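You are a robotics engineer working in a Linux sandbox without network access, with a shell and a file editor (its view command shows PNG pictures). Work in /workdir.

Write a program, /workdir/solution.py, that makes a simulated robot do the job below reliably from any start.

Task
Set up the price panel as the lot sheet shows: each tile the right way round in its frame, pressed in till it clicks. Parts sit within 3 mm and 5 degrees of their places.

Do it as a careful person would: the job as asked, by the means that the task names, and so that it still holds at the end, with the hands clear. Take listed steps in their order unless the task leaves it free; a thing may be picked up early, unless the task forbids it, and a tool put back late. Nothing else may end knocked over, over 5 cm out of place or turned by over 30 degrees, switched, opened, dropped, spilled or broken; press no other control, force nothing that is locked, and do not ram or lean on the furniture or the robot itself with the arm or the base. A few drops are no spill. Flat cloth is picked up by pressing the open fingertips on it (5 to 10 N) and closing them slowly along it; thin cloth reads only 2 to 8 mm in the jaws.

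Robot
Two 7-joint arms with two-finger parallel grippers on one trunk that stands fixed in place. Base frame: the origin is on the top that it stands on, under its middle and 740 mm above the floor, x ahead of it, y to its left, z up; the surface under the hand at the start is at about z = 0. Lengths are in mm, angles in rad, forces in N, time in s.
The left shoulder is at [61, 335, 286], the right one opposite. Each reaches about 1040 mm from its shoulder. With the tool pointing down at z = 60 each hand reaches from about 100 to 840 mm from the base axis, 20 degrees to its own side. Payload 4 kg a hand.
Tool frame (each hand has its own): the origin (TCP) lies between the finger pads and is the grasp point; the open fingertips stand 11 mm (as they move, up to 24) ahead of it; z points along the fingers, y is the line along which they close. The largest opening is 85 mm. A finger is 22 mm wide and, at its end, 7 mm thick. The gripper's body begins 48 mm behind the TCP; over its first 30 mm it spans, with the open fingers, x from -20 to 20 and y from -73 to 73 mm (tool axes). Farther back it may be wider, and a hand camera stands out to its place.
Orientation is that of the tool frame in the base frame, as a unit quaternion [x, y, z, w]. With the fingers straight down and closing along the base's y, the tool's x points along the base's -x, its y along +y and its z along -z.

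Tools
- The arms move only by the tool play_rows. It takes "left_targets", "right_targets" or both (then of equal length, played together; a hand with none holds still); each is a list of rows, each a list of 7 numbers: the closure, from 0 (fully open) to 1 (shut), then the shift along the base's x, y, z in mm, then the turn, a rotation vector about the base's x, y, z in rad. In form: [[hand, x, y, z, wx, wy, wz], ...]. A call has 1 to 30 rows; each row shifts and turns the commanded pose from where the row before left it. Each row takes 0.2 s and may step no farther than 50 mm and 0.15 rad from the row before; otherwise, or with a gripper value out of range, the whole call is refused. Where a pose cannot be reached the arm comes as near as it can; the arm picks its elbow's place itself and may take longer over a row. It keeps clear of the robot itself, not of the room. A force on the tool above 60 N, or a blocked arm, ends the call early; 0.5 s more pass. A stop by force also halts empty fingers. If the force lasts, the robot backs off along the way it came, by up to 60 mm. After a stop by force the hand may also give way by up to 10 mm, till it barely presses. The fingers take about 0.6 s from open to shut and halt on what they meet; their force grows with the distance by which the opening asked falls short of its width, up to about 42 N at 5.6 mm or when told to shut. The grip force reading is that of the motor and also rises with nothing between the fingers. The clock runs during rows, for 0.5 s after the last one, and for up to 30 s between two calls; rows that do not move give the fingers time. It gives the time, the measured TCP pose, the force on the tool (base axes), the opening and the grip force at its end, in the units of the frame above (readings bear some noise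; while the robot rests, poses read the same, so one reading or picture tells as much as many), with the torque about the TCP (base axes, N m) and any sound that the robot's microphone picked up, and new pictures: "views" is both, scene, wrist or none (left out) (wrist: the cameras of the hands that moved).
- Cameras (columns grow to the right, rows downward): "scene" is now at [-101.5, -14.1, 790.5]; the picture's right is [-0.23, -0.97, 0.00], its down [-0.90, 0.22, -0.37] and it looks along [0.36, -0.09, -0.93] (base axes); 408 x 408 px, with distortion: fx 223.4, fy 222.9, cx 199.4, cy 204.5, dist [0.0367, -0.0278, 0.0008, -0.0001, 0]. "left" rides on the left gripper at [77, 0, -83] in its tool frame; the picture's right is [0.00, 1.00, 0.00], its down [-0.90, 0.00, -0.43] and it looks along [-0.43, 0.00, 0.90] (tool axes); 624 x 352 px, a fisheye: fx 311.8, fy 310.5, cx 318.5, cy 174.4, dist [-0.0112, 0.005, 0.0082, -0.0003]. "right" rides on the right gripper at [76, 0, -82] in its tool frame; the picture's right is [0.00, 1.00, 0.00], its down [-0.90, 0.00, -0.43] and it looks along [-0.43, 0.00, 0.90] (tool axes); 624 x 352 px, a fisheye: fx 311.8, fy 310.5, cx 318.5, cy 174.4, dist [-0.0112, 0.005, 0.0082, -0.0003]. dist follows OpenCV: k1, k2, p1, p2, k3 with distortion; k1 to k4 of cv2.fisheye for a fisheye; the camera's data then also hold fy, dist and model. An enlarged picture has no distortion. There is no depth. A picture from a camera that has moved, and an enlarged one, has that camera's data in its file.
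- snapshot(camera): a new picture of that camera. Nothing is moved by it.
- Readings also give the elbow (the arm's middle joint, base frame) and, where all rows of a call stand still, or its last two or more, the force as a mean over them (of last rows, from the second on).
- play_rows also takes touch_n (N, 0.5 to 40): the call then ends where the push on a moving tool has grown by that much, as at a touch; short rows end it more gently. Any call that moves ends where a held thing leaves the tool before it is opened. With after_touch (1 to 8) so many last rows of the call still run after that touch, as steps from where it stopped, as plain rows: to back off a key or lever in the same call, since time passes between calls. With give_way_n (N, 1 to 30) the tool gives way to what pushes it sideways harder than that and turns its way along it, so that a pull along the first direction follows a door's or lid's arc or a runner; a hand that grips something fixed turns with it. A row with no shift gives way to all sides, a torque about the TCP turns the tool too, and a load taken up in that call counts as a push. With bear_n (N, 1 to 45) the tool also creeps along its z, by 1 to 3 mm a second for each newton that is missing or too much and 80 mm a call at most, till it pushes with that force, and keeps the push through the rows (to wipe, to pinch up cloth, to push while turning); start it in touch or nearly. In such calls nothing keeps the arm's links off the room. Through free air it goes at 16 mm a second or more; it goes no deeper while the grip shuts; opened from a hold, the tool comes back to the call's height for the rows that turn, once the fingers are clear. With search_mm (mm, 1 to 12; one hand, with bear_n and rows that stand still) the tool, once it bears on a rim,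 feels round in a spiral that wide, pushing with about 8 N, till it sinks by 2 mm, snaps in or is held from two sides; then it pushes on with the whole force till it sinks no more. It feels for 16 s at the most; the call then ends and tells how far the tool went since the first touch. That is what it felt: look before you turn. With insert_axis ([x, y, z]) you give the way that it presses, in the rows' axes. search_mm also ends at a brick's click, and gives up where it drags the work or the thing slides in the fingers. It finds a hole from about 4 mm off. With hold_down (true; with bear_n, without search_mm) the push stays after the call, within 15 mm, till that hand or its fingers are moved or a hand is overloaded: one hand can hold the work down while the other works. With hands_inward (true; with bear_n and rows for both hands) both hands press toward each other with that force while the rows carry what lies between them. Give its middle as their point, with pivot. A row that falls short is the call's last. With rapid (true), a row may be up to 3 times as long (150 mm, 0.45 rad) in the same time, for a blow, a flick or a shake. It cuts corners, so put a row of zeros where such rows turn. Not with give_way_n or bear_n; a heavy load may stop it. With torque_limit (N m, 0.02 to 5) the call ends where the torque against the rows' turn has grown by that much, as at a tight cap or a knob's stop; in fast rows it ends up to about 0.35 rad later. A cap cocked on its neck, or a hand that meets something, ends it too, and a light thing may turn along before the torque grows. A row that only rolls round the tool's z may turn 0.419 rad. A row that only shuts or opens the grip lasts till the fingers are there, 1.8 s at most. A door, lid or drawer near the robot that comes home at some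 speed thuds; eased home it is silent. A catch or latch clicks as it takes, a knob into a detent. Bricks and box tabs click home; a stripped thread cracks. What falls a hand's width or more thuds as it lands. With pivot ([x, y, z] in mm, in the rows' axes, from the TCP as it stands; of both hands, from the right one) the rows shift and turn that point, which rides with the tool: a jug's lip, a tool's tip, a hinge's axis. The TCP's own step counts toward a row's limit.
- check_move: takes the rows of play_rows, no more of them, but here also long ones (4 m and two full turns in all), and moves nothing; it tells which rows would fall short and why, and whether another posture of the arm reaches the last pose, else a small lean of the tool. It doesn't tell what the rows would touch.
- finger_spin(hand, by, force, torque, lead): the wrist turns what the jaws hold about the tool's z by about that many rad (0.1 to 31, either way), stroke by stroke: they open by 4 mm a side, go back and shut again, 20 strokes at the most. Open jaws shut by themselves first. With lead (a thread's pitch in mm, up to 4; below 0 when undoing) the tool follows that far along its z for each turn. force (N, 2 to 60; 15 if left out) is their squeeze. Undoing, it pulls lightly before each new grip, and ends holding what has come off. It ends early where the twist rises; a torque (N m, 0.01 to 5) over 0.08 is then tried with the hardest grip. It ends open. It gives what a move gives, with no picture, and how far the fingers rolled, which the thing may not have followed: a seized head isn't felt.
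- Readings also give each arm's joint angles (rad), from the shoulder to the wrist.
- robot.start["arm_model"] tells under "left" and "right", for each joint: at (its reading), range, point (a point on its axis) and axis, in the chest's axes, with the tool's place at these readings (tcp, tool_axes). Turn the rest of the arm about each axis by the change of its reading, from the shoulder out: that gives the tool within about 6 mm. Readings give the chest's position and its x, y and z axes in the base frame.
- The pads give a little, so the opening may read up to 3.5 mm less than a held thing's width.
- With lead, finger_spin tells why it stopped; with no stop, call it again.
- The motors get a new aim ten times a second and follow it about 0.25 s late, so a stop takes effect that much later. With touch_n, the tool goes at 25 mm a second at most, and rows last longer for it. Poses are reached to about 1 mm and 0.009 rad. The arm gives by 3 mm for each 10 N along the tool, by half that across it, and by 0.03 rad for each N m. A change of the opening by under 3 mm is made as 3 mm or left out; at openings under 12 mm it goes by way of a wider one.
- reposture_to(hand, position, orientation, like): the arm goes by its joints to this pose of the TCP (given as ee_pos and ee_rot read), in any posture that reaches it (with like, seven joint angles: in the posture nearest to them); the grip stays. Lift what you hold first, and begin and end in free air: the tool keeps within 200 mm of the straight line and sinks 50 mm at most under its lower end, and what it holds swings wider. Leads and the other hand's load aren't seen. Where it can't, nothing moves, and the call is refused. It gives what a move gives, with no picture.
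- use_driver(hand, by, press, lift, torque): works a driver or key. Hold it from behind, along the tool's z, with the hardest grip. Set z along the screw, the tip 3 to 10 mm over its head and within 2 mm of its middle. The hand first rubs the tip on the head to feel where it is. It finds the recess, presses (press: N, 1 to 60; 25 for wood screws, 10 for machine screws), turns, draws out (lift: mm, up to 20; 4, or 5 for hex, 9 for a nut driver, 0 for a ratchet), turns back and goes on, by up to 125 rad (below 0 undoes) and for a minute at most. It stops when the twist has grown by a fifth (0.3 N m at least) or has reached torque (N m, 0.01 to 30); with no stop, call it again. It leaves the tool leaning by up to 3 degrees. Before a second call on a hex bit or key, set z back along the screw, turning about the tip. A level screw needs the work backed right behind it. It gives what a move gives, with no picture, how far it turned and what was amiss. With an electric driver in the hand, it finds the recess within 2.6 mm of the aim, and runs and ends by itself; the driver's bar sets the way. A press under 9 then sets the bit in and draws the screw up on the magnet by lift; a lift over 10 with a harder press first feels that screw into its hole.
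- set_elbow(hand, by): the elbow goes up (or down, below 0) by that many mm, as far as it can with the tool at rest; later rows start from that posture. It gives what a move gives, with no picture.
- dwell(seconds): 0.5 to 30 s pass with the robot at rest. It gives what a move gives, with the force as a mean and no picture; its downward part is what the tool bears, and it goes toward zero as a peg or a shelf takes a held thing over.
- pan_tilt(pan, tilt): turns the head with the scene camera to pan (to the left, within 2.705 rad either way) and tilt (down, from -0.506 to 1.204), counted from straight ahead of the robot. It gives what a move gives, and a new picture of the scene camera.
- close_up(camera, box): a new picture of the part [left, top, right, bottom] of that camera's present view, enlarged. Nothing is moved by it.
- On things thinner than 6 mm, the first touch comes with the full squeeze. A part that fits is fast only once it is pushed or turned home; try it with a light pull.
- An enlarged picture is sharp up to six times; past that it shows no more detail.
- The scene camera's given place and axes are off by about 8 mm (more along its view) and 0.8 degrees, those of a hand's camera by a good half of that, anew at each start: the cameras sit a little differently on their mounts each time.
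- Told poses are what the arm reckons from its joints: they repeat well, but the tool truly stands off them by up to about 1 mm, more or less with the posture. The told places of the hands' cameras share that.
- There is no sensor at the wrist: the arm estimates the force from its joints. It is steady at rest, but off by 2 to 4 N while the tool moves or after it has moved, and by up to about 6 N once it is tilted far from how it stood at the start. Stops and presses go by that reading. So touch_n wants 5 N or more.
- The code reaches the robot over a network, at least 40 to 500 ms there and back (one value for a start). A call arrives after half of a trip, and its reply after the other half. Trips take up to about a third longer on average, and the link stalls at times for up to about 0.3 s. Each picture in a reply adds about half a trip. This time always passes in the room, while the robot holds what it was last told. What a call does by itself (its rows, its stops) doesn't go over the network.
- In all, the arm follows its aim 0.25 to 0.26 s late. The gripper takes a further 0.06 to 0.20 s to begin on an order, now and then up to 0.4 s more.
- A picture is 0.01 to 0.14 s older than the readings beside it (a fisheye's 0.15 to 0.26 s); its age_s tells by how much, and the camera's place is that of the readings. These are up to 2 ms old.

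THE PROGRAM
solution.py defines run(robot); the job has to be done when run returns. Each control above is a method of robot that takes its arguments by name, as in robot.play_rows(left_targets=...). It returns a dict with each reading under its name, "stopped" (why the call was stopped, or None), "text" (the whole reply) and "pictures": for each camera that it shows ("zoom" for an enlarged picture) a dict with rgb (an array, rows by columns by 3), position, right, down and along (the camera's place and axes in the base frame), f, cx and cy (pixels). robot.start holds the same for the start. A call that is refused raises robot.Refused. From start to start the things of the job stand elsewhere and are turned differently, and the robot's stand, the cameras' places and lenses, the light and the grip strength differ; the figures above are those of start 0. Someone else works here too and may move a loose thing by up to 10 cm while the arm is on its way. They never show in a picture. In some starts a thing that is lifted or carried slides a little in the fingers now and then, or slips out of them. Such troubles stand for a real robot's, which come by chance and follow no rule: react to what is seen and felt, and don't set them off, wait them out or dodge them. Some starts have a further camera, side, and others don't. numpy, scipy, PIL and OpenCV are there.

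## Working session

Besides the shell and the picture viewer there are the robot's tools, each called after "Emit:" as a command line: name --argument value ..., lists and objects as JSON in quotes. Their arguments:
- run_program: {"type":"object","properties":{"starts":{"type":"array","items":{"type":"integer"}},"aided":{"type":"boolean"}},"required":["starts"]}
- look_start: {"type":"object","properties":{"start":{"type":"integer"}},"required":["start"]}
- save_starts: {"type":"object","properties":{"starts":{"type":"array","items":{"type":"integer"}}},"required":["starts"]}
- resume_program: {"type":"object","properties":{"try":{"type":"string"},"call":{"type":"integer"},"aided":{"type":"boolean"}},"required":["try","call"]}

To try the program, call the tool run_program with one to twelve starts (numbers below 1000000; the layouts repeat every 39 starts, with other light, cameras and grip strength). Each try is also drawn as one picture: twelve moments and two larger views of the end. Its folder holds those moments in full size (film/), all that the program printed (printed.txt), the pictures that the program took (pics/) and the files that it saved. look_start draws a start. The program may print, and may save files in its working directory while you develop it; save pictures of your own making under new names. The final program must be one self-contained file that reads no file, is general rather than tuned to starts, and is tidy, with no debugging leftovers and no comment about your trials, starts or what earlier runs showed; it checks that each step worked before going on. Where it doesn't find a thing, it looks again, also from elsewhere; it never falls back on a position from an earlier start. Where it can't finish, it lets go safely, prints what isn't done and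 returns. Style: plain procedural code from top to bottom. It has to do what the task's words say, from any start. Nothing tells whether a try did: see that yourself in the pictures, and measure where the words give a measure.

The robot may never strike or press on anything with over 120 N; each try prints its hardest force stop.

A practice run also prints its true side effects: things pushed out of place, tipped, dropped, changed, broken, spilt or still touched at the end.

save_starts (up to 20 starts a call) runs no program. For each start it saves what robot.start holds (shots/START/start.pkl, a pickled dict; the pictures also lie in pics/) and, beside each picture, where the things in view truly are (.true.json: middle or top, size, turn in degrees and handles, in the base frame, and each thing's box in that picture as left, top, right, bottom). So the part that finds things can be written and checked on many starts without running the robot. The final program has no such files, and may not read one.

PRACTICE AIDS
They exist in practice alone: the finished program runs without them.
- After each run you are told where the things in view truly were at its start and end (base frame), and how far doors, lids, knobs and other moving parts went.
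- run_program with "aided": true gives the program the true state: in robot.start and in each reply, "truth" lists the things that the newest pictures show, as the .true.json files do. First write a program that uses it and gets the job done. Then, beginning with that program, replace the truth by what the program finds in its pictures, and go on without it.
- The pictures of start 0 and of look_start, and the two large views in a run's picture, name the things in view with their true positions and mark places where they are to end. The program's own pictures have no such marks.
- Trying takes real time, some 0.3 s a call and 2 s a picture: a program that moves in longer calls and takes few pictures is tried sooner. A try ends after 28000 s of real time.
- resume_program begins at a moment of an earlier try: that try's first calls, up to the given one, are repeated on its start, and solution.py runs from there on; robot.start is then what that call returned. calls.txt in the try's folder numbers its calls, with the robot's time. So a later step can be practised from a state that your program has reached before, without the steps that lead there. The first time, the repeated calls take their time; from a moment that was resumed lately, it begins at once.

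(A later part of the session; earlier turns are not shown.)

```bash
cd /workdir && cat dev/parts/20_vision*
```

```text
# ---------------------------------------------------------------- pictures

def make_view(picture, mount):
    """A picture with its camera's pose, corrected by the calibrated mount."""
    pose = make_pose(picture["position"])
    axes = np.array([picture["right"], picture["down"], picture["along"]]).T
    pose[:3, :3] = Rotation.from_matrix(axes).as_matrix()
    rgb = np.asarray(picture["rgb"], np.float32)
    fisheye = picture["dist"] if picture.get("model") == "fisheye" else None
    return SimpleNamespace(
        pose=pose @ mount, rgb=rgb, grey=rgb[..., :2].mean(2), size=np.array(rgb.shape[1::-1]),
        focal=np.array([picture["f"], picture.get("fy", picture["f"])]), fisheye=fisheye,
        centre=np.array([picture["cx"], picture["cy"]]) - (0.5 if fisheye is None else 0.7))


def project(view, points):
    local = (points - view.pose[:3, 3]) @ view.pose[:3, :3]
    if view.fisheye is None:
        return view.centre + view.focal * local[..., :2] / np.maximum(local[..., 2:], 1e-3)
    radius = np.hypot(local[..., 0], local[..., 1]) + 1e-9
    angle = np.arctan2(radius, local[..., 2])
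    bent = angle * np.polyval([*view.fisheye[::-1], 1], angle ** 2)
    return view.centre + view.focal * local[..., :2] * (bent / radius)[..., None]


def in_picture(view, pixels, border=2):
    return ((pixels > border) & (pixels < view.size - 1 - border)).all(-1)


def sample(image, pixels):
    pixels = np.clip(pixels, -9, 9999).astype(np.float32)
    return cv2.remap(image, pixels[..., 0], pixels[..., 1], cv2.INTER_CUBIC)


def px_per_mm(view, pose):
    """How finely the view resolves a face at this pose, in its worse direction."""
    pixels = project(view, carry(pose, [[0, 0, 0], [1, 0, 0], [0, 1, 0]]))
    return np.linalg.svd(pixels[1:] - pixels[0], compute_uv=False)[1]


# ---------------------------------------------------------------- prints and their edges

@lru_cache(maxsize=None)
def print_mask(name):
    data = np.frombuffer(base64.b64decode(PRINTS[name]), np.uint8)
    return cv2.imdecode(data, cv2.IMREAD_GRAYSCALE).astype(np.float32) / 255


@lru_cache(maxsize=None)
def template(name, blur=0.5):
    """A face at 1 px per mm, bright where it is light."""
    ink = cv2.GaussianBlur(print_mask(name), (0, 0), blur * PRINT_PX_PER_MM)
    ink = cv2.resize(ink, None, fx=1 / PRINT_PX_PER_MM, fy=1 / PRINT_PX_PER_MM,
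                     interpolation=cv2.INTER_AREA)
    return 1 - ink if name in TILES and TILES[name][2] in ("white", "yellow") else ink


@lru_cache(maxsize=None)
def print_edges(name):
    """Points on the edges of a print, with normals that point to the lighter side."""
    ink = cv2.GaussianBlur(print_mask(name), (0, 0), 1.0)
    down, right = np.gradient(ink)
    rows, columns = np.nonzero((np.abs(ink - 0.5) < 0.2) & (np.hypot(down, right) > 0.25))
    pick = np.resize(np.random.default_rng(0).permutation(len(rows)), 500 if name in TILES else 1200)
    at = rows[pick], columns[pick]
    slope = np.stack([right[at], -down[at], np.zeros(len(pick))], 1)
    steepness = np.linalg.norm(slope, axis=1, keepdims=True)
    normals = slope / steepness
    points = raster(*np.array(ink.shape[::-1]) / PRINT_PX_PER_MM, PRINT_PX_PER_MM)[at]
    points += normals * (0.5 - ink[at])[:, None] / steepness / PRINT_PX_PER_MM
    dark_ink = name in TILES and TILES[name][2] in ("white", "yellow")
    return points, -normals if dark_ink else normals


def border_edges(width, height, spacing=2.0):
    """Points on the border of a rectangle, with outward normals."""
    points, normals = [], []
    ring = corners(width, height)
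    for start, end in zip(ring, np.roll(ring, -1, 0)):
        length = np.linalg.norm(end - start)
        along = (end - start) / length
        steps = np.arange(3, length - 3, spacing)[:, None]
        points.append(start + steps * along)
        normals.append(np.tile([-along[1], along[0], 0], (len(steps), 1)))
    return np.vstack(points), np.vstack(normals)


def panel_edges(view, pose, filled):
    """The outline and the lettering of the panel and of its tiles, as far as the view may show them.

    filled names the tile in each frame that has one; None stands for a tile that is not seated.
    """
    border, outward = border_edges(*PANEL_SIZE)
    eye = carry(np.linalg.inv(pose), view.pose[:3, 3])
    # A side that faces the camera fades into its shadow about half way down.
    border[((eye - border) * outward).sum(1) > 0, 2] = -PANEL_FLOOR / 2
    points, normals = map(np.vstack, zip(print_edges("panel"), (border, outward)))
    heights = np.linspace(0, TILE_THICKNESS + 2, 4)[:, None, None]
    sight = points + (eye - points) * (heights - points[:, 2:]) / (eye[2] - points[:, 2:])
    small_print = (np.abs(points[:, :2]) < [120, 80]).all(1)
    bare, parts = ~small_print | (np.linalg.norm(eye - points, axis=1) < 230), []
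    for slot, name in filled.items():
        x, y, width, height = FRAMES[slot]
        bare &= (np.abs(sight[..., :2] - [x, y]) > [width / 2 + 2, height / 2 + 2]).any(2).all(0)
        if name:
            parts.append((print_edges(name)[0][:80] + [x, y, TILE_THICKNESS], print_edges(name)[1][:80]))
    return tuple(map(np.vstack, zip((points[bare], normals[bare]), *parts)))


def sheet_edges():
    """The outline, the heading and the light tiles in the sheet's picture of the panel."""
    points, normals = print_edges("panel")
    heading = points[:, 1] > 90
    parts = [(points[heading], normals[heading]), border_edges(*PANEL_SIZE)]
    for x, y, width, height in FRAMES:
        if all(kind[2] in ("white", "yellow") for kind in TILES.values() if kind[:2] == (width, height)):
            border, outward = border_edges(width, height, 4.0)
            parts.append((border + [x, y, 0], -outward))
    return np.vstack([p for p, _ in parts]) * SHEET_PICTURE_SCALE, np.vstack([n for _, n in parts])


def measure_edges(view, pose, edges, reach):
    """Finds the edges within reach of where the pose puts them.

    Returns a function of (view, pose) that gives their distances in mm, and which of them were found.
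    """
    points, normals = edges
    steps = np.linspace(-reach, reach, 25)
    pixels = project(view, carry(pose, points[:, None] + steps[:, None] * normals[:, None]))
    slope = np.gradient(ndimage.gaussian_filter1d(sample(view.grey, pixels), 1.0, mode="nearest"), axis=1)
    best = np.argmax(slope * (1 - 0.4 * (steps / reach) ** 2), 1)
    row = np.arange(len(points))
    for _ in range(3):
        best = np.clip(best, 1, 23)
        best += np.argmax([slope[row, best + k] for k in (-1, 0, 1)], 0) - 1
    found = (best > 1) & (best < 23) & in_picture(view, pixels).all(1)
    best = np.clip(best, 1, 23)
    before, peak, after = (slope[row, best + k] for k in (-1, 0, 1))
    found &= (peak >= before) & (peak >= after)
    found &= peak > max(0.3, 0.2 * np.percentile(peak[found], 75) if found.any() else 0)
    offset = steps[best] + reach / 12 * 0.5 * (before - after) / np.minimum(before - 2 * peak + after, -1e-6)
    points, normals, offset = points[found], normals[found], offset[found]
    spots = points + offset[:, None] * normals
    seen = project(view, carry(pose, spots))
    across = project(view, carry(pose, spots + 0.1 * normals)) - seen
    along = project(view, carry(pose, spots + 0.1 * np.cross(normals, [0, 0, 1]))) - seen
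    gauge = along[:, ::-1] * [1, -1]
    gauge *= 0.1 / ((gauge * across).sum(1, keepdims=True) + 1e-12)

    def distances(other_view, other_pose):
        return ((project(other_view, carry(other_pose, points)) - seen) * gauge).sum(1)

    return distances, found


def fit_pose(view, pose, edges, sigmas, reaches=(2.5, 1.5, 1.0), slack=0.0):
    """Moves a face, by about sigmas at most in its own axes, till its edges meet the picture's.

    Returns the pose and which points of the edges agree with it, given so much slack each.
    """
    guess, pixel = pose, 1 / px_per_mm(view, pose)
    for reach in reaches:
        distances, agree = measure_edges(view, pose, edges, max(reach, 1.8 * pixel))
        if agree.sum() < 30:
            return guess, np.zeros_like(agree)
        # The last unknown is how much the light parts seem to swell.
        x, error = solve(lambda x: distances(view, guess @ make_pose(x[:3], x[3:6])) - x[6],
                         [*sigmas, 0.3], 0.05 + 0.1 * pixel)
        pose = guess @ make_pose(x[:3], x[3:6])
        agree[agree.copy()] = np.abs(error) < 0.25 + 0.35 * pixel + np.broadcast_to(slack, agree.shape)[agree]
    return pose, agree


def match(view, pose, pattern, search, scale=1.0):
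    """The best correlation of a pattern with the picture near a pose, and the pose where it is."""
    height, width = pattern.shape
    pixels = project(view, carry(pose, raster(width + 2 * search, height + 2 * search) * scale))
    grey = cv2.GaussianBlur(view.grey, (0, 0), max(0.3, 0.4 * px_per_mm(view, pose)))
    scores = cv2.matchTemplate(sample(grey, pixels), pattern, cv2.TM_CCOEFF_NORMED)
    _, score, _, (column, row) = cv2.minMaxLoc(np.nan_to_num(scores))
    pose = pose @ make_pose(((column - search) * scale, (search - row) * scale, 0))
    inside = in_picture(view, project(view, carry(pose, corners(width, height) * 0.9 * scale)), 0).all()
    return score * inside, pose


def read_face(view, pose, size, search=1, scale=1.0):
    """Which tile of this size the face at the pose is: name, score and lead over the next best."""
    blur = float(np.clip(round(1.4 / px_per_mm(view, pose)) / 2, 0.5, 2.0))
    scores = sorted((match(view, pose, template(name, blur)[2:-2, 2:-2], search, scale)[0], name)
                    for name, kind in TILES.items() if kind[:2] == tuple(size))
    return scores[-1][1], scores[-1][0], scores[-1][0] - (scores[-2][0] if len(scores) > 1 else 0)


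# ---------------------------------------------------------------- finding things in a picture

def plan_view(view, height, step=2.0, radius=800):
    """The picture laid out on a level plane: colours, the plane's points and where it is seen."""
    eye = view.pose[:3, 3]
    radius = step * round(min(radius, 2.2 * (eye[2] - height)) / step)
    points = raster(2 * radius, 2 * radius, 1 / step) + [eye[0], eye[1], height]
    pixels = project(view, points)
    return sample(view.rgb, pixels), points, in_picture(view, pixels)


def blobs(mask, least, most):
    count, labels, stats, _ = cv2.connectedComponentsWithStats(mask.astype(np.uint8), connectivity=4)
    for index in range(1, count):
        if least <= stats[index, cv2.CC_STAT_AREA] <= most:
            yield labels == index


def blue_patches(view, height):
    """The hulls, on a level plane, of the patches that have the panel's deep blue."""
    rgb, points, seen = plan_view(view, height, 3.0, 1000)
    red, green, blue = np.moveaxis(cv2.GaussianBlur(rgb, (0, 0), 0.7), -1, 0)
    mask = seen & (blue > 1.55 * np.maximum(red, green) + 8) & (green - red < 0.25 * (blue - red))
    mask = cv2.morphologyEx(mask.astype(np.uint8), cv2.MORPH_CLOSE, np.ones((3, 3), np.uint8))
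    for blob in blobs(mask, 500, 60000):
        yield cv2.convexHull(points[blob][:, :2].astype(np.float32))


def blue_boards(view, mounting, scale):
    """Poses, in all four turns, at which a board of the panel's shape would fit a blue patch.

    mounting is the pose of the board's face over a spot on the table.
    """
    height = mounting[2, 3]
    for hull in blue_patches(view, height):
        if len(hull) < 4:
            continue
        quad = cv2.approxPolyN(hull, 4)[0][::-1]
        seen = project(view, np.c_[quad, np.full(4, height)])
        pixel = 1 / px_per_mm(view, make_pose((*quad.mean(0), height)))
        for quarter in range(4):
            ring = np.roll(quad, quarter, 0)
            side = ring[1] - ring[0] + ring[2] - ring[3]
            spot = flat_pose(*ring.mean(0), 0, np.arctan2(side[1], side[0])) @ make_pose((*-mounting[:2, 3], 0))

            def face(x):
                return spot @ flat_pose(x[0], x[1], 0, x[2]) @ mounting

            def misfit(x):
                outline = project(view, carry(face(x), corners(*PANEL_SIZE) * scale))
                return (outline - np.roll(seen, quarter, 0)).ravel() * pixel

            x, error = solve(misfit, [100, 100, 0.7], 8.0)
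            if np.median(np.abs(error)) < 18:
                yield face(x)


def find_board(view, mounting, scale, last):
    """Finds the panel, or the sheet's picture of it, by its heading. Returns the face's pose or None."""
    heading, to_heading = template("panel", 1.0)[3:26, 60:190], make_pose((0, 103.5 * scale, 0))
    best_score, best = 0.55, None
    for guess in [*blue_boards(view, mounting, scale), *([] if last is None else [last])]:
        for turn in (-0.08, -0.04, 0, 0.04, 0.08):
            turned = guess.copy()
            turned[:3, :3] = make_pose(turn=(0, 0, turn))[:3, :3] @ guess[:3, :3]
            score, at = match(view, turned @ to_heading, heading, 22, scale)
            if score > best_score:
                best_score, best = score, at @ np.linalg.inv(to_heading)
    return best


PICTURE_ON_SHEET = make_pose(SHEET_PICTURE_AT, (SHEET_LEAN, 0, 0))

# How far a fit may shift and turn a face, in the face's own axes.
ON_TABLE = (6, 6, 0.01, 1e-4, 1e-4, 0.1)
NEARLY_ON_TABLE = (6, 6, 3, 0.01, 0.01, 0.05)
LOOSELY_ON_TABLE = (8, 8, 8, 0.015, 0.015, 0.1)
ANY_WAY = (8, 8, 8, 0.2, 0.15, 0.1)


def clear_of_gripper(view, pixels):
    """Whether these pixels of a hand camera lie outside the part that its own fingers may hide."""
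    across, down = np.moveaxis((pixels - view.centre) / view.focal, -1, 0)
    return in_picture(view, pixels, 8) & (down < 0.05 + 0.4 * np.maximum(np.abs(across) - 0.42, 0))


def edge_contrast(view, pose, points, normals):
    """From -1 to 1 for each edge point: how clearly the picture is lighter on the side of its normal."""
    apart = max(0.6, 0.7 / px_per_mm(view, pose)) * normals
    light, dark = (sample(view.grey, project(view, carry(pose, points + side))) for side in (apart, -apart))
    return np.tanh(12 * (light - dark) / (light + dark + 10))


def on_outline(points):
    return np.abs(points[:, :2] / PANEL_SIZE).max(1) > 0.499


def fit_panel(view, pose, sigmas, filled):
    """The panel's pose from its edges, or None unless most agree: across, along and in the lettering."""
    points, normals = panel_edges(view, pose, filled)
    shifts = raster(19, 19).reshape(-1, 1, 3)
    scores = edge_contrast(view, pose, points[::3] + shifts, normals[::3]).sum(1)
    pose, agree = fit_pose(view, pose @ make_pose(shifts[scores.argmax(), 0]), (points, normals), sigmas,
                           (3, 2, 1.5), 0.7 * (points[:, 2] != 0))
    agree &= edge_contrast(view, pose, points[None], normals)[0] > 0.3
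    shown = clear_of_gripper(view, project(view, carry(pose, points)))
    groups = shown & np.vstack([np.abs(normals[:, :2].T) > 0.7, ~on_outline(points)])
    confirmed, expected = (groups & agree).sum(1), groups.sum(1)
    STATS[:] = [agree.sum(), *expected, *(confirmed / (expected + 1e-9)).round(2)]  #DEV
    if agree.sum() < 130 or confirmed[:2].sum() < 50 or (confirmed < 0.5 * expected - 4).any():
        return None
    return pose if np.linalg.eigvalsh(np.cov(points[agree, :2].T))[0] > 18 ** 2 else None


def find_panel(view, last, sigmas, filled):
    """The panel's pose, near the last one or anywhere else in the view, or None."""
    pose = None if last is None else fit_panel(view, last, sigmas, filled)
    guess = find_board(view, make_pose((0, 0, PANEL_FLOOR)), 1.0, last) if pose is None else None
    if guess is None:
        return pose
    points, normals = panel_edges(view, guess, filled)
    outline = on_outline(points)
    guess, _ = fit_pose(view, guess, (points[outline], normals[outline]), sigmas, (12, 6))
    return fit_panel(view, guess, sigmas, filled)


def find_sheet_picture(view, last):
    pose = find_board(view, PICTURE_ON_SHEET, SHEET_PICTURE_SCALE, last)
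    if pose is None:
        return None
    pose, agree = fit_pose(view, pose, sheet_edges(), (10, 10, 10, 0.04, 0.1, 0.1), (10, 6, 3, 2))
    return pose if agree.sum() > 500 else None


def tile_blobs(view):
    """Patches on the table that may be tiles: colour, middle, likely turns and extent."""
    rgb, points, seen = plan_view(view, TILE_THICKNESS, 2.0, 700)
    level = rgb.mean(2)
    plain = seen & (np.ptp(rgb, axis=2) < 0.25 * level) & (level > 50)
    if plain.sum() < 2000:
        return
    rgb = rgb / np.median(rgb[plain], 0)
    red, green, blue = np.moveaxis(rgb, -1, 0)
    level = rgb.mean(2)
    coarse = np.where(plain, level, 1.0)[::6, ::6]
    table = cv2.resize(ndimage.median_filter(coarse, 15), level.shape[::-1])
    yellow = (red > 1.5 * blue + 0.15) & (green > 1.3 * blue + 0.1)
    masks = {
        "yellow": yellow,
        "green": (green > 1.35 * red + 0.05) & (green > 1.1 * blue),
        "white": (rgb.min(2) > 1.2 * table) & ~yellow,
        "black": rgb.max(2) < 0.55 * table,
    }
    for colour, mask in masks.items():
        mask = cv2.morphologyEx((mask & seen).astype(np.uint8), cv2.MORPH_CLOSE, np.ones((3, 3), np.uint8))
        areas = [w * h / 4 for w, h, kind in TILES.values() if kind == colour]
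        for blob in blobs(mask, 0.25 * min(areas), 3.5 * max(areas)):
            (x, y), extent, angle = cv2.minAreaRect(points[blob][:, :2].astype(np.float32))
            if max(extent) < 260:
                yield colour, np.array([x, y]), np.radians(angle), extent


def fit_tile(view, name, pose, sigmas=ON_TABLE, reaches=(2.5, 1.5, 1.0)):
    """Refines a tile's pose and reads it there. Returns a record or None."""
    pose, agree = fit_pose(view, pose, print_edges(name), sigmas, reaches)
    read, score, lead = read_face(view, pose, TILES[name][:2])
    if agree.mean() < 0.3 or score < 0.6:
        return None
    return SimpleNamespace(name=read, pose=pose, score=score, sure=score > 0.8 and lead > 0.08)


def best_of(tiles):
    return max(filter(None, tiles), key=lambda tile: tile.score, default=None)


def identify(view, colour, middle, angle, extent):
    """The tile that a patch shows, or None."""
    guesses = []
    for name, (width, height, kind) in TILES.items():
        if kind != colour or max(extent) < 0.6 * max(width, height):
            continue
        search = int(np.clip(max(max(extent) - max(width, height), min(extent) - min(width, height)) / 2 + 7, 7, 45))
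        pattern = template(name, 1.0)[1:-1, 1:-1]
        for quarter in range(4):
            if width > 100 and (extent[0] > extent[1]) == (quarter % 2 == 1):
                continue
            for turn in (-0.05, 0, 0.05) if width > 100 else (-0.2, 0, 0.2):
                pose = flat_pose(*middle, TILE_THICKNESS, angle + quarter * np.pi / 2 + turn)
                guesses.append((*match(view, pose, pattern, search), name))
    guesses.sort(key=lambda guess: -guess[0])
    return best_of(fit_tile(view, name, pose) for score, pose, name in guesses[:3] if score > 0.45)
```

```bash
cd /workdir && cat dev/parts/40_look* dev/parts/50_plan*
```

```text
# ---------------------------------------------------------------- what lies on the table

def frame_pose(panel, slot):
    """Where the face of a tile lies once it is seated in this frame."""
    return panel @ make_pose((*FRAMES[slot][:2], TILE_THICKNESS))


def at_height(pose, height):
    return flat_pose(*pose[:2, 3], height, yaw_of(pose))


def filled_frames(rig):
    """The seated tile for each frame that has one, and None for a frame with a loose tile over it."""
    loose = carry(np.linalg.inv(rig.panel), np.reshape([tile.pose[:3, 3] for tile in rig.tiles.values()], (-1, 3)))
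    covered = [slot for slot, frame in enumerate(FRAMES) if (np.abs(loose[:, :2] - frame[:2]) < frame[2:]).all(1).any()]
    return {**dict.fromkeys(covered), **rig.seated}


def things_gap(rig, points, but):
    """How far each set of points stays from the panel and from all tiles but the named one."""
    boxes = [(at_height(rig.panel, RIM_TOP), PANEL_SIZE)]
    boxes += [(tile.pose, TILES[name][:2]) for name, tile in rig.tiles.items() if name != but]
    boxes += [(frame_pose(rig.panel, slot), FRAMES[slot][2:]) for slot in rig.seated]
    gaps = []
    for pose, size in boxes:
        local = carry(np.linalg.inv(pose), points)
        beside = (np.abs(local[..., :2]) - np.divide(size, 2)).max(-1)
        gaps.append(np.maximum(beside, 4 * local[..., 2]).min(-1))
    return np.min(gaps, 0)


def footprint(name, pose):
    """Points on the table under a tile's outline."""
    return carry(pose, border_edges(*TILES[name][:2], 6.0)[0]) * [1, 1, 0]


def is_known(rig, name):
    return name in rig.tiles and rig.tiles[name].sure


def note_tile(rig, tile):
    """Enters a sighting, unless it is a doubtful one of a tile or a place that is known better."""
    if tile is None or tile.name in rig.seated.values():
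        return
    rivals = [known for known in rig.tiles.values() if known.name == tile.name
              or np.linalg.norm(known.pose[:3, 3] - tile.pose[:3, 3]) < 10]
    if tile.sure or not any(known.sure for known in rivals):
        for known in rivals:
            if known.name != tile.name and known.sure is not None:
                del rig.tiles[known.name]
        rig.tiles[tile.name] = tile
    if tile.sure:
        rig.spots.append(tile.pose[:2, 3])


def note_tiles(rig, view):
    """Enters the tiles that the view shows on the table."""
    for colour, middle, angle, extent in tile_blobs(view):
        spot = np.array([[*middle, TILE_THICKNESS]])
        on_panel = (np.abs(carry(np.linalg.inv(rig.panel), spot)[0, :2]) < np.divide(PANEL_SIZE, 2)).all()
        if not on_panel and passes_sheet(rig, view.pose[:3, 3], spot)[0]:
            note_tile(rig, identify(view, colour, middle, angle, extent))


def locate_tile(rig, view, name, guess, search, turns):
    """Finds a tile near a guess, be it on the table or on top of something. Returns a record or None."""
    pattern = template(name, 1.0)[1:-1, 1:-1]
    matches = [match(view, guess @ flat_pose(0, 0, 0, turn), pattern, search) for turn in turns]
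    eye, tiles = view.pose[:3, 3], []
    for score, pose in sorted(matches, key=lambda found: -found[0])[:1 + len(turns) // 20]:
        ray = (pose[:3, 3] - eye) / (pose[2, 3] - eye[2])
        flat, *raised = (flat_pose(*(eye + ray * (z - eye[2])), yaw_of(pose)) for z in (TILE_THICKNESS, 17, 23, 29))
        tile = fit_tile(view, name, flat)
        if tile is None or not tile.sure or things_gap(rig, footprint(name, tile.pose), name) < -1.5:
            tile = best_of([tile, *(fit_tile(view, name, start, ANY_WAY, (4, 2.5, 1.5, 1)) for start in (pose, *raised))])
        if tile and tile.name == name and 5 < tile.pose[2, 3] < 45:
            tiles.append(tile)
    tile = best_of(tiles)
    if tile and abs(tile.pose[2, 3] - TILE_THICKNESS) > 0.1:
        zoom = close_up(rig, view, carry(tile.pose, corners(*TILES[name][:2])), 10)
        keep(rig, zoom)  #DEV
        tile = fit_tile(zoom, name, tile.pose, ANY_WAY, (2.5, 1.5, 1, 1))
    return tile if tile and tile.name == name else None


# ---------------------------------------------------------------- looking

def snapshot(rig, hand):
    """A picture from a hand's camera, with the parts of the robot that may hide things in it."""
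    before = tool_pose(rig, hand)  #DEV
    remember(rig, rig.robot.dwell(seconds=0.5))
    if np.linalg.norm(pose_step(before, tool_pose(rig, hand))[0]) > 0.25: print("    settled by", pose_step(before, tool_pose(rig, hand))[0].round(2))  #DEV
    reply = rig.robot.snapshot(camera=hand)
    spy(reply)  #DEV
    view = make_view(reply["pictures"][hand], rig.mount[hand])
    centres, radii, _ = arm_balls(rig, hand, joints_of(rig, hand), gap_of(rig, hand))
    apart = np.linalg.norm(centres[0] - view.pose[:3, 3], axis=1) > radii + 25
    view.hand = hand
    view.balls = np.vstack([robot_balls(rig, hand, joints_of(rig, other(hand))), column_balls(rig, hand),
                            np.c_[centres[0], radii][apart]])
    keep(rig, view)  #DEV
    return view


def close_up(rig, view, points, border=8):
    """An enlarged picture of the part of the hand camera's present view that holds the points."""
    pixels = project(view, points)
    middle = (pixels.min(0) + pixels.max(0)) / 2
    half = np.minimum(np.maximum(np.ptp(pixels, axis=0) / 2 + border, 40), view.size / 2 - 1)
    middle = np.clip(middle, half, view.size - 1 - half)
    box = [int(value) for value in (*(middle - half), *(middle + half))]
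    return make_view(rig.robot.close_up(camera=view.hand, box=box)["pictures"]["zoom"], rig.mount[view.hand])


def passes_sheet(rig, eyes, points):
    if rig.sheet is None:
        return np.ones(len(points - eyes), bool)
    return sheet_gap(rig, eyes + np.linspace(0, 1, 30)[:, None, None] * (points - eyes)).min(0) > 0


def passes_balls(balls, eyes, points):
    eyes, lines = np.broadcast_arrays(eyes, points - eyes)
    to_balls = balls[:, :3] - eyes[:, None]
    along = ((to_balls * lines[:, None]).sum(2) / (lines ** 2).sum(1)[:, None]).clip(0, 1)
    return (np.linalg.norm(to_balls - along[..., None] * lines[:, None], axis=2) > balls[:, 3]).all(1)


def well_seen(rig, view, points):
    """Whether a tile at each of these points would show whole and large enough to be read."""
    eye = view.pose[:3, 3]
    fineness = view.focal[0] * (eye[2] - points[:, 2]) / ((points - eye) ** 2).sum(1)
    return ((fineness > 0.48) & in_picture(view, project(view, points), 35) & passes_sheet(rig, eye, points)
            & passes_balls(view.balls + [0, 0, 0, 10], eye, points))


def look_at(rig, face, distance, earlier, hands=HANDS):
    """Brings a camera before a face, placed unlike in the earlier views. Returns its view or None."""
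    cameras, costs = [], []
    for lean in (0, 0.3, 0.6, 0.9):
        for bearing in np.arange(8 if lean else 1) * np.pi / 4:
            side = make_pose(turn=(lean * np.cos(bearing), lean * np.sin(bearing), 0))
            for roll in np.arange(8) * np.pi / 4:
                aim = face @ side @ flat_pose(0, 0, 0, roll)
                for stretch in (1.0, 1.3):
                    cameras.append(aim @ make_pose((0, 0, distance * stretch), (np.pi - 0.1, 0, 0)))
                    costs.append(2.5 * lean + 4 * (stretch - 1))
    cameras, costs = np.array(cameras), np.array(costs) + rig.random.uniform(0, 0.2, len(costs))
    for view in earlier:
        apart = Rotation.from_matrix(view.pose[:3, :3].T @ cameras[:, :3, :3]).magnitude()
        away = np.linalg.norm(cameras[:, :3, 3] - view.pose[:3, 3], axis=1) / distance
        costs += 4 * np.clip(1 - apart / 1.4, 0, 1) + 4 * np.clip(1 - away / 0.6, 0, 1)
    target, choices = carry(face, [[0, 0, 12]]), []
    for hand in hands:
        balls = np.vstack([robot_balls(rig, hand, parked_joints(rig, other(hand))), column_balls(rig, hand)])
        clear = passes_balls(balls + [0, 0, 0, 12], cameras[:, :3, 3], target) & passes_sheet(rig, cameras[:, :3, 3], target)
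        if clear.any():
            joints, efforts = postures(rig, hand, cameras[clear] @ np.linalg.inv(CAMERA_IN_TOOL), 85, floor=60)
            totals = costs[clear] + efforts + 1.0 * (hand != rig.active)
            choices += [(totals[k], hand, joints[k]) for k in np.argsort(totals)[:3] if totals[k] < np.inf]
    for total, hand, joints in sorted(choices, key=lambda choice: choice[0])[:3]:
        if go_to(rig, hand, joints):
            print(f"  look {hand} at {face[:3, 3].round()} cost {total:.1f} t={rig.reading['t']}")  #DEV
            set_opening(rig, hand, 85)
            earlier.append(snapshot(rig, hand))
            return earlier[-1]
    print("  no look at", face[:3, 3].round())  #DEV
    return None


def note_panel(rig, pose):
    if pose is not None:
        rig.panel = at_height(pose, PANEL_FLOOR)
        rig.spots.append(pose[:2, 3])
    return pose is not None


def sees_panel(rig, view):
    """Whether the view shows the panel. If so, its pose is brought up to date."""
    return note_panel(rig, find_panel(view, rig.panel, NEARLY_ON_TABLE, filled_frames(rig)))


def note_sheet(rig, picture):
    if picture is not None:
        foot = at_height(picture, 0) @ make_pose((-SHEET_PICTURE_AT[0], -SHEET_PICTURE_AT[1], 0))
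        rig.sheet = foot
        rig.spots.append(foot[:2, 3])
    return picture is not None


def find_panel_and_sheet(rig):
    """Looks round from above, first by turning the raised hands and then from other places."""
    def inspect(view):
        if rig.panel is None:
            note_panel(rig, find_panel(view, None, LOOSELY_ON_TABLE, {}))
        if rig.sheet is None:
            note_sheet(rig, find_sheet_picture(view, None))
        return rig.panel is not None and rig.sheet is not None

    for hand in HANDS:
        lift(rig, hand, max(10, 370 - tool_pose(rig, hand)[2, 3]))
    for turn in (0, 1.57, 1.57):
        for hand in HANDS:
            joints = joints_of(rig, hand)
            joints[6] -= turn * np.sign(rig.chain[hand].at[6])
            if (turn == 0 or travel(rig, hand, joints)) and inspect(snapshot(rig, hand)):
                return True
    earlier = []
    for spot in 2 * [(300, -100), (600, -100), (450, -330), (450, 300)]:
        view = look_at(rig, flat_pose(*spot, 60, 0), 450, earlier)
        if view and inspect(view):
            return True
    return False


def find_panel_again(rig):
    """Measures the panel anew. Returns the view in which it was found, or None."""
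    earlier = []
    for distance in (330, 420, 420, 500):
        view = look_at(rig, rig.panel, distance, earlier)
        if view and sees_panel(rig, view):
            return view
    return None


def fit_mount(sightings):
    """The correction of a camera's mount and the panel's pose that best explain (view, pose) pairs.

    Also gives the misfit in the worst of the views.
    """
    guess = at_height(sightings[-1][1], PANEL_FLOOR)
    gauges = [measure_edges(view, pose, panel_edges(view, pose, {}), 3.0)[0] for view, pose in sightings]

    def poses(x):
        return make_pose(x[:3], x[3:6]), guess @ flat_pose(x[6], x[7], 0, x[8])

    def misfits(x):
        mount, panel = poses(x)
        return [distances(SimpleNamespace(**{**vars(view), "pose": view.pose @ mount}), panel) - x[9]
                for (view, _), distances in zip(sightings, gauges)]

    x, _ = solve(lambda x: np.concatenate(misfits(x)), (6, 6, 12, 0.012, 0.012, 0.012, 20, 20, 0.1, 0.3), 0.1, 10)
    print("  mount", x[:6].round(3), [round(np.percentile(np.abs(m), 70), 2) for m in misfits(x)])  #DEV
    return (*poses(x), max(np.percentile(np.abs(misfit), 70) for misfit in misfits(x)))


def calibrate(rig, hand):
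    """Finds how the hand's camera truly sits, from views of the panel taken several ways round.

    Returns the views, corrected, or None. Views that disagree, as after a move of the panel, are redone.
    """
    earlier, sightings = [], []
    for _ in range(10):
        view = look_at(rig, rig.panel, 320, earlier[-3:], [hand])
        if view is None:
            continue
        earlier.append(view)
        pose = find_panel(view, rig.panel, LOOSELY_ON_TABLE, {})
        if pose is None:
            continue
        sightings = sightings[-2:] + [(view, pose)]
        rig.panel = at_height(pose, PANEL_FLOOR)
        if len(sightings) < 3:
            continue
        mount, panel, misfit = fit_mount(sightings)
        if misfit < 2.0:
            rig.mount[hand] = mount
            note_panel(rig, panel)
            for view in earlier:
                view.pose = view.pose @ mount
            return earlier
    return None


def read_sheet(rig):
    """The tile that the lot sheet shows in each frame that could be read."""
    wanted, earlier, scale = {}, [], SHEET_PICTURE_SCALE
    for distance in (360, 320, 420, 320, 420):
        view = look_at(rig, rig.sheet @ PICTURE_ON_SHEET, distance, earlier)
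        picture = view and find_sheet_picture(view, rig.sheet @ PICTURE_ON_SHEET)
        if not note_sheet(rig, picture):
            continue
        zoom = close_up(rig, view, carry(picture, corners(*PANEL_SIZE) * scale))
        for slot, (x, y, *size) in enumerate(FRAMES):
            name, score, lead = read_face(zoom, picture @ make_pose((x * scale, y * scale, 0)), size, 3, scale)
            print(f"   read {name} {score:.2f} {lead:.2f}", end="")  #DEV
            if score > 0.7 and lead > 0.08:
                wanted[slot] = name
        print()  #DEV
        if len(wanted) == len(FRAMES):
            break
    return wanted


def search_table(rig, names, earlier):
    """Looks over the table, outward from what is known on it, till the named tiles are found."""
    grid = raster(1800, 1800, 1 / 36) + [*rig.panel[:2, 3], TILE_THICKNESS]
    cells = grid.reshape(-1, 3)
    feet = np.array([(0, 0)] + [rig.chain[hand].points[0, :2] for hand in HANDS])
    from_feet = np.linalg.norm(cells[:, None, :2] - feet, axis=2).min(1)
    unseen = 1.0 * ((from_feet > 65) & (from_feet < 1100) & (sheet_gap(rig, cells) > 10)
                    & (carry(np.linalg.inv(rig.sheet), cells)[:, 1] < SHEET_SIZE[1] / 2))
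    for view in earlier:
        note_tiles(rig, view)
        unseen[well_seen(rig, view, cells)] *= 0.1
    for _ in range(20):
        print("  missing", [name for name in names if not is_known(rig, name)])  #DEV
        if all(is_known(rig, name) for name in names):
            break
        from_known = np.linalg.norm(cells[:, None, :2] - np.array(rig.spots), axis=2).min(1)
        promise = unseen * np.exp(-from_known / 100)
        promise *= ndimage.gaussian_filter(promise.reshape(grid.shape[:2]), 2.0).ravel() ** 2
        target = cells[promise.argmax()]
        doubts = [rig.tiles[name] for name in names if name in rig.tiles and rig.tiles[name].sure is False]
        if doubts:
            target = rig.tiles.pop(doubts[0].name).pose[:3, 3]
        unseen[np.linalg.norm(cells - target, axis=1) < 80] *= 0.3
        view = look_at(rig, make_pose(target), 260 if doubts else 360, [])
        if view:
            note_tiles(rig, view)
            unseen[well_seen(rig, view, cells)] *= 0.1


def find_tile_again(rig, name):
    """Looks for a tile round where it was last, and then all over the table."""
    earlier = []
    last = rig.tiles.pop(name).pose if name in rig.tiles else None
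    for distance in () if last is None else (300, 380, 300):
        view = look_at(rig, at_height(last, TILE_THICKNESS), distance, earlier)
        if view is None:
            continue
        sees_panel(rig, view)
        note_tiles(rig, view)
        if not is_known(rig, name) or things_gap(rig, footprint(name, rig.tiles[name].pose), name) < 0:
            note_tile(rig, locate_tile(rig, view, name, at_height(last, 17), 110, np.arange(90) * np.pi / 45))
        if is_known(rig, name):
            return
    search_table(rig, [name], earlier)
# ---------------------------------------------------------------- choosing grips

LOOK_HEIGHT = 60.0


def finger_gap(rig, name, tools, span, opening):
    """How far the fingers, closed on a span or opened wider, stay from the things about."""
    points = [(x, side * y, tip_length(span) - back) for x in (-11, -4, 4, 11) for side in (-1, 1)
              for y in (span / 2 + 3, opening / 2 + 7.5) for back in (0, 7, 14, 21)]
    return things_gap(rig, carry(tools, points), name)


def tool_over(x, depth, tilt, span):
    """The tool, leaning about its closing line, with the fingertips this far under a face at x."""
    tip = make_pose((x - 10 * np.sin(tilt), 0, 11 * abs(np.sin(tilt)) - depth), (0, tilt, 0))
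    return tip @ HAND_DOWN @ make_pose((0, 0, -tip_length(span)))


def grips(name, depth):
    """The ways to hold a tile: the tool's pose in the tile's frame, the span, the tilt and a cost."""
    width, height = TILES[name][:2]
    for quarter in range(4):
        span, length = (width, height) if quarter % 2 else (height, width)
        if span > 60:
            continue
        far = length / 2 - 14
        for tilt in (0, 0.25, -0.25, 0.5, -0.5, 0.75, -0.75, 0.9, 1.05):
            for x in (0, far / 2, -far / 2, far, -far) if length > 60 else (0, far, -far) if far > 5 else (0,):
                pose = flat_pose(0, 0, 0, quarter * np.pi / 2) @ tool_over(x, depth, tilt, span)
                yield SimpleNamespace(pose=pose, span=span, quarter=quarter, tilt=tilt,
                                      cost=2.5 * abs(tilt) + abs(x) / 25)


def ways_to_pick(rig, name, pose):
    """The grips that a hand can take on the tile at this pose, the cheapest first."""
    ways, depth = [], 7.7 if pose[2, 3] < TILE_THICKNESS + 3 else 6.0
    for span in TILES[name][:2]:
        options = [grip for grip in grips(name, depth) if grip.span == span]
        if not options:
            continue
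        tools = pose @ np.array([grip.pose for grip in options])
        room = finger_gap(rig, name, tools, span, span + 10)
        for hand in HANDS:
            joints, costs = postures(rig, hand, tools, span + 10, LOOK_HEIGHT)
            costs += np.clip(4 - room, 0, None) * 0.6 + 0.7 * (hand != rig.active)
            costs += [2 * rig.setbacks[name, hand, grip.quarter] for grip in options]
            ways += [SimpleNamespace(hand=hand, grip=grip, joints=joints[k], cost=costs[k] + grip.cost)
                     for k, grip in enumerate(options) if costs[k] < np.inf and room[k] > -1]
    return sorted(ways, key=lambda way: way.cost)


def plan_direct(rig, name, slot, ways):
    """The best of the ways to pick that also serves to set the tile into its frame, or None."""
    frame, plans = frame_pose(rig.panel, slot), []
    for hand in HANDS:
        for span in TILES[name][:2]:
            options = [way for way in ways if way.hand == hand and way.grip.span == span
                       and -0.3 < way.grip.tilt < 0.8]
            if not options:
                continue
            tools = frame @ np.array([way.grip.pose for way in options])
            joints, costs = postures(rig, hand, tools, span + 8, CARRY_HEIGHT - SEATED_TOP)
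            room = finger_gap(rig, name, shifted(tools, (0, 0, 1.5)), span, span + 8)
            plans += [SimpleNamespace(**vars(way), goal=None, total=way.cost + costs[k] + way.grip.cost / 2
                                      + 0.15 * np.abs(joints[k] - way.joints).max())
                      for k, way in enumerate(options) if costs[k] < np.inf and room[k] > 2]
    return min(plans, key=lambda plan: plan.total, default=None)


def free_spots(rig, name):
    """Spots in the work area where the tile can lie turned any way, the handiest first."""
    spots = raster(900, 900, 1 / 30).reshape(-1, 3) + [*rig.panel[:2, 3], 0]
    normals, offsets = work_area(rig)
    radius = np.hypot(*TILES[name][:2]) / 2
    room = np.min([things_gap(rig, spots[:, None], name) - 10, sheet_gap(rig, spots) - 90,
                   (offsets - spots[:, :2] @ normals.T).min(1) + radius,
                   np.linalg.norm(spots, axis=1) - 150], 0) - radius
    reach = np.array([np.linalg.norm(spots[:, :2] - rig.chain[hand].points[1, :2], axis=1) for hand in HANDS])
    cost = np.abs(reach - 480).min(0) + 0.5 * np.linalg.norm(spots - rig.tiles[name].pose[:3, 3], axis=1)
    usable = (room > 8) & (reach.min(0) > 200)
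    return spots[usable][np.argsort((cost - 4 * np.minimum(room, 25))[usable])]


def plan_staging(rig, name, slot, ways):
    """A way to pick the tile and a free spot to lay it on, from which it can go into its frame."""
    tried, plans = [], []
    for spot in free_spots(rig, name):
        if any(np.linalg.norm(spot - earlier) < 80 for earlier in tried):
            continue
        tried.append(spot)
        goals = np.array([flat_pose(*spot[:2], TILE_THICKNESS, yaw) for yaw in np.arange(12) * np.pi / 6])
        options = []
        for way in [way for hand in HANDS for way in [way for way in ways if way.hand == hand][:2]]:
            joints, costs = postures(rig, way.hand, goals @ way.grip.pose, way.grip.span + 10, LOOK_HEIGHT)
            options += zip(way.cost + costs + 0.25 * np.abs(joints - way.joints).max(1), goals, [way] * 12)
        cost, goal, way = min(options, key=lambda option: option[0])
        onward = cost < np.inf and plan_direct(rig, name, slot, ways_to_pick(rig, name, goal))
        if onward:
            plans.append(SimpleNamespace(**vars(way), goal=goal, total=cost + onward.total))
        if len(plans) == 2 or len(tried) == 6:
            break
    return min(plans, key=lambda plan: plan.total, default=None)


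def plan_move(rig, name, slot):
    """How to take the tile to its frame (goal None) or to a handier spot first, or None."""
    ways = ways_to_pick(rig, name, rig.tiles[name].pose)
    plans = [plan_direct(rig, name, slot, ways)]
    if ways and (plans[0] is None or plans[0].total > 8):
        plans.append(plan_staging(rig, name, slot, ways))
    return min(filter(None, plans), key=lambda plan: plan.total, default=None)
```

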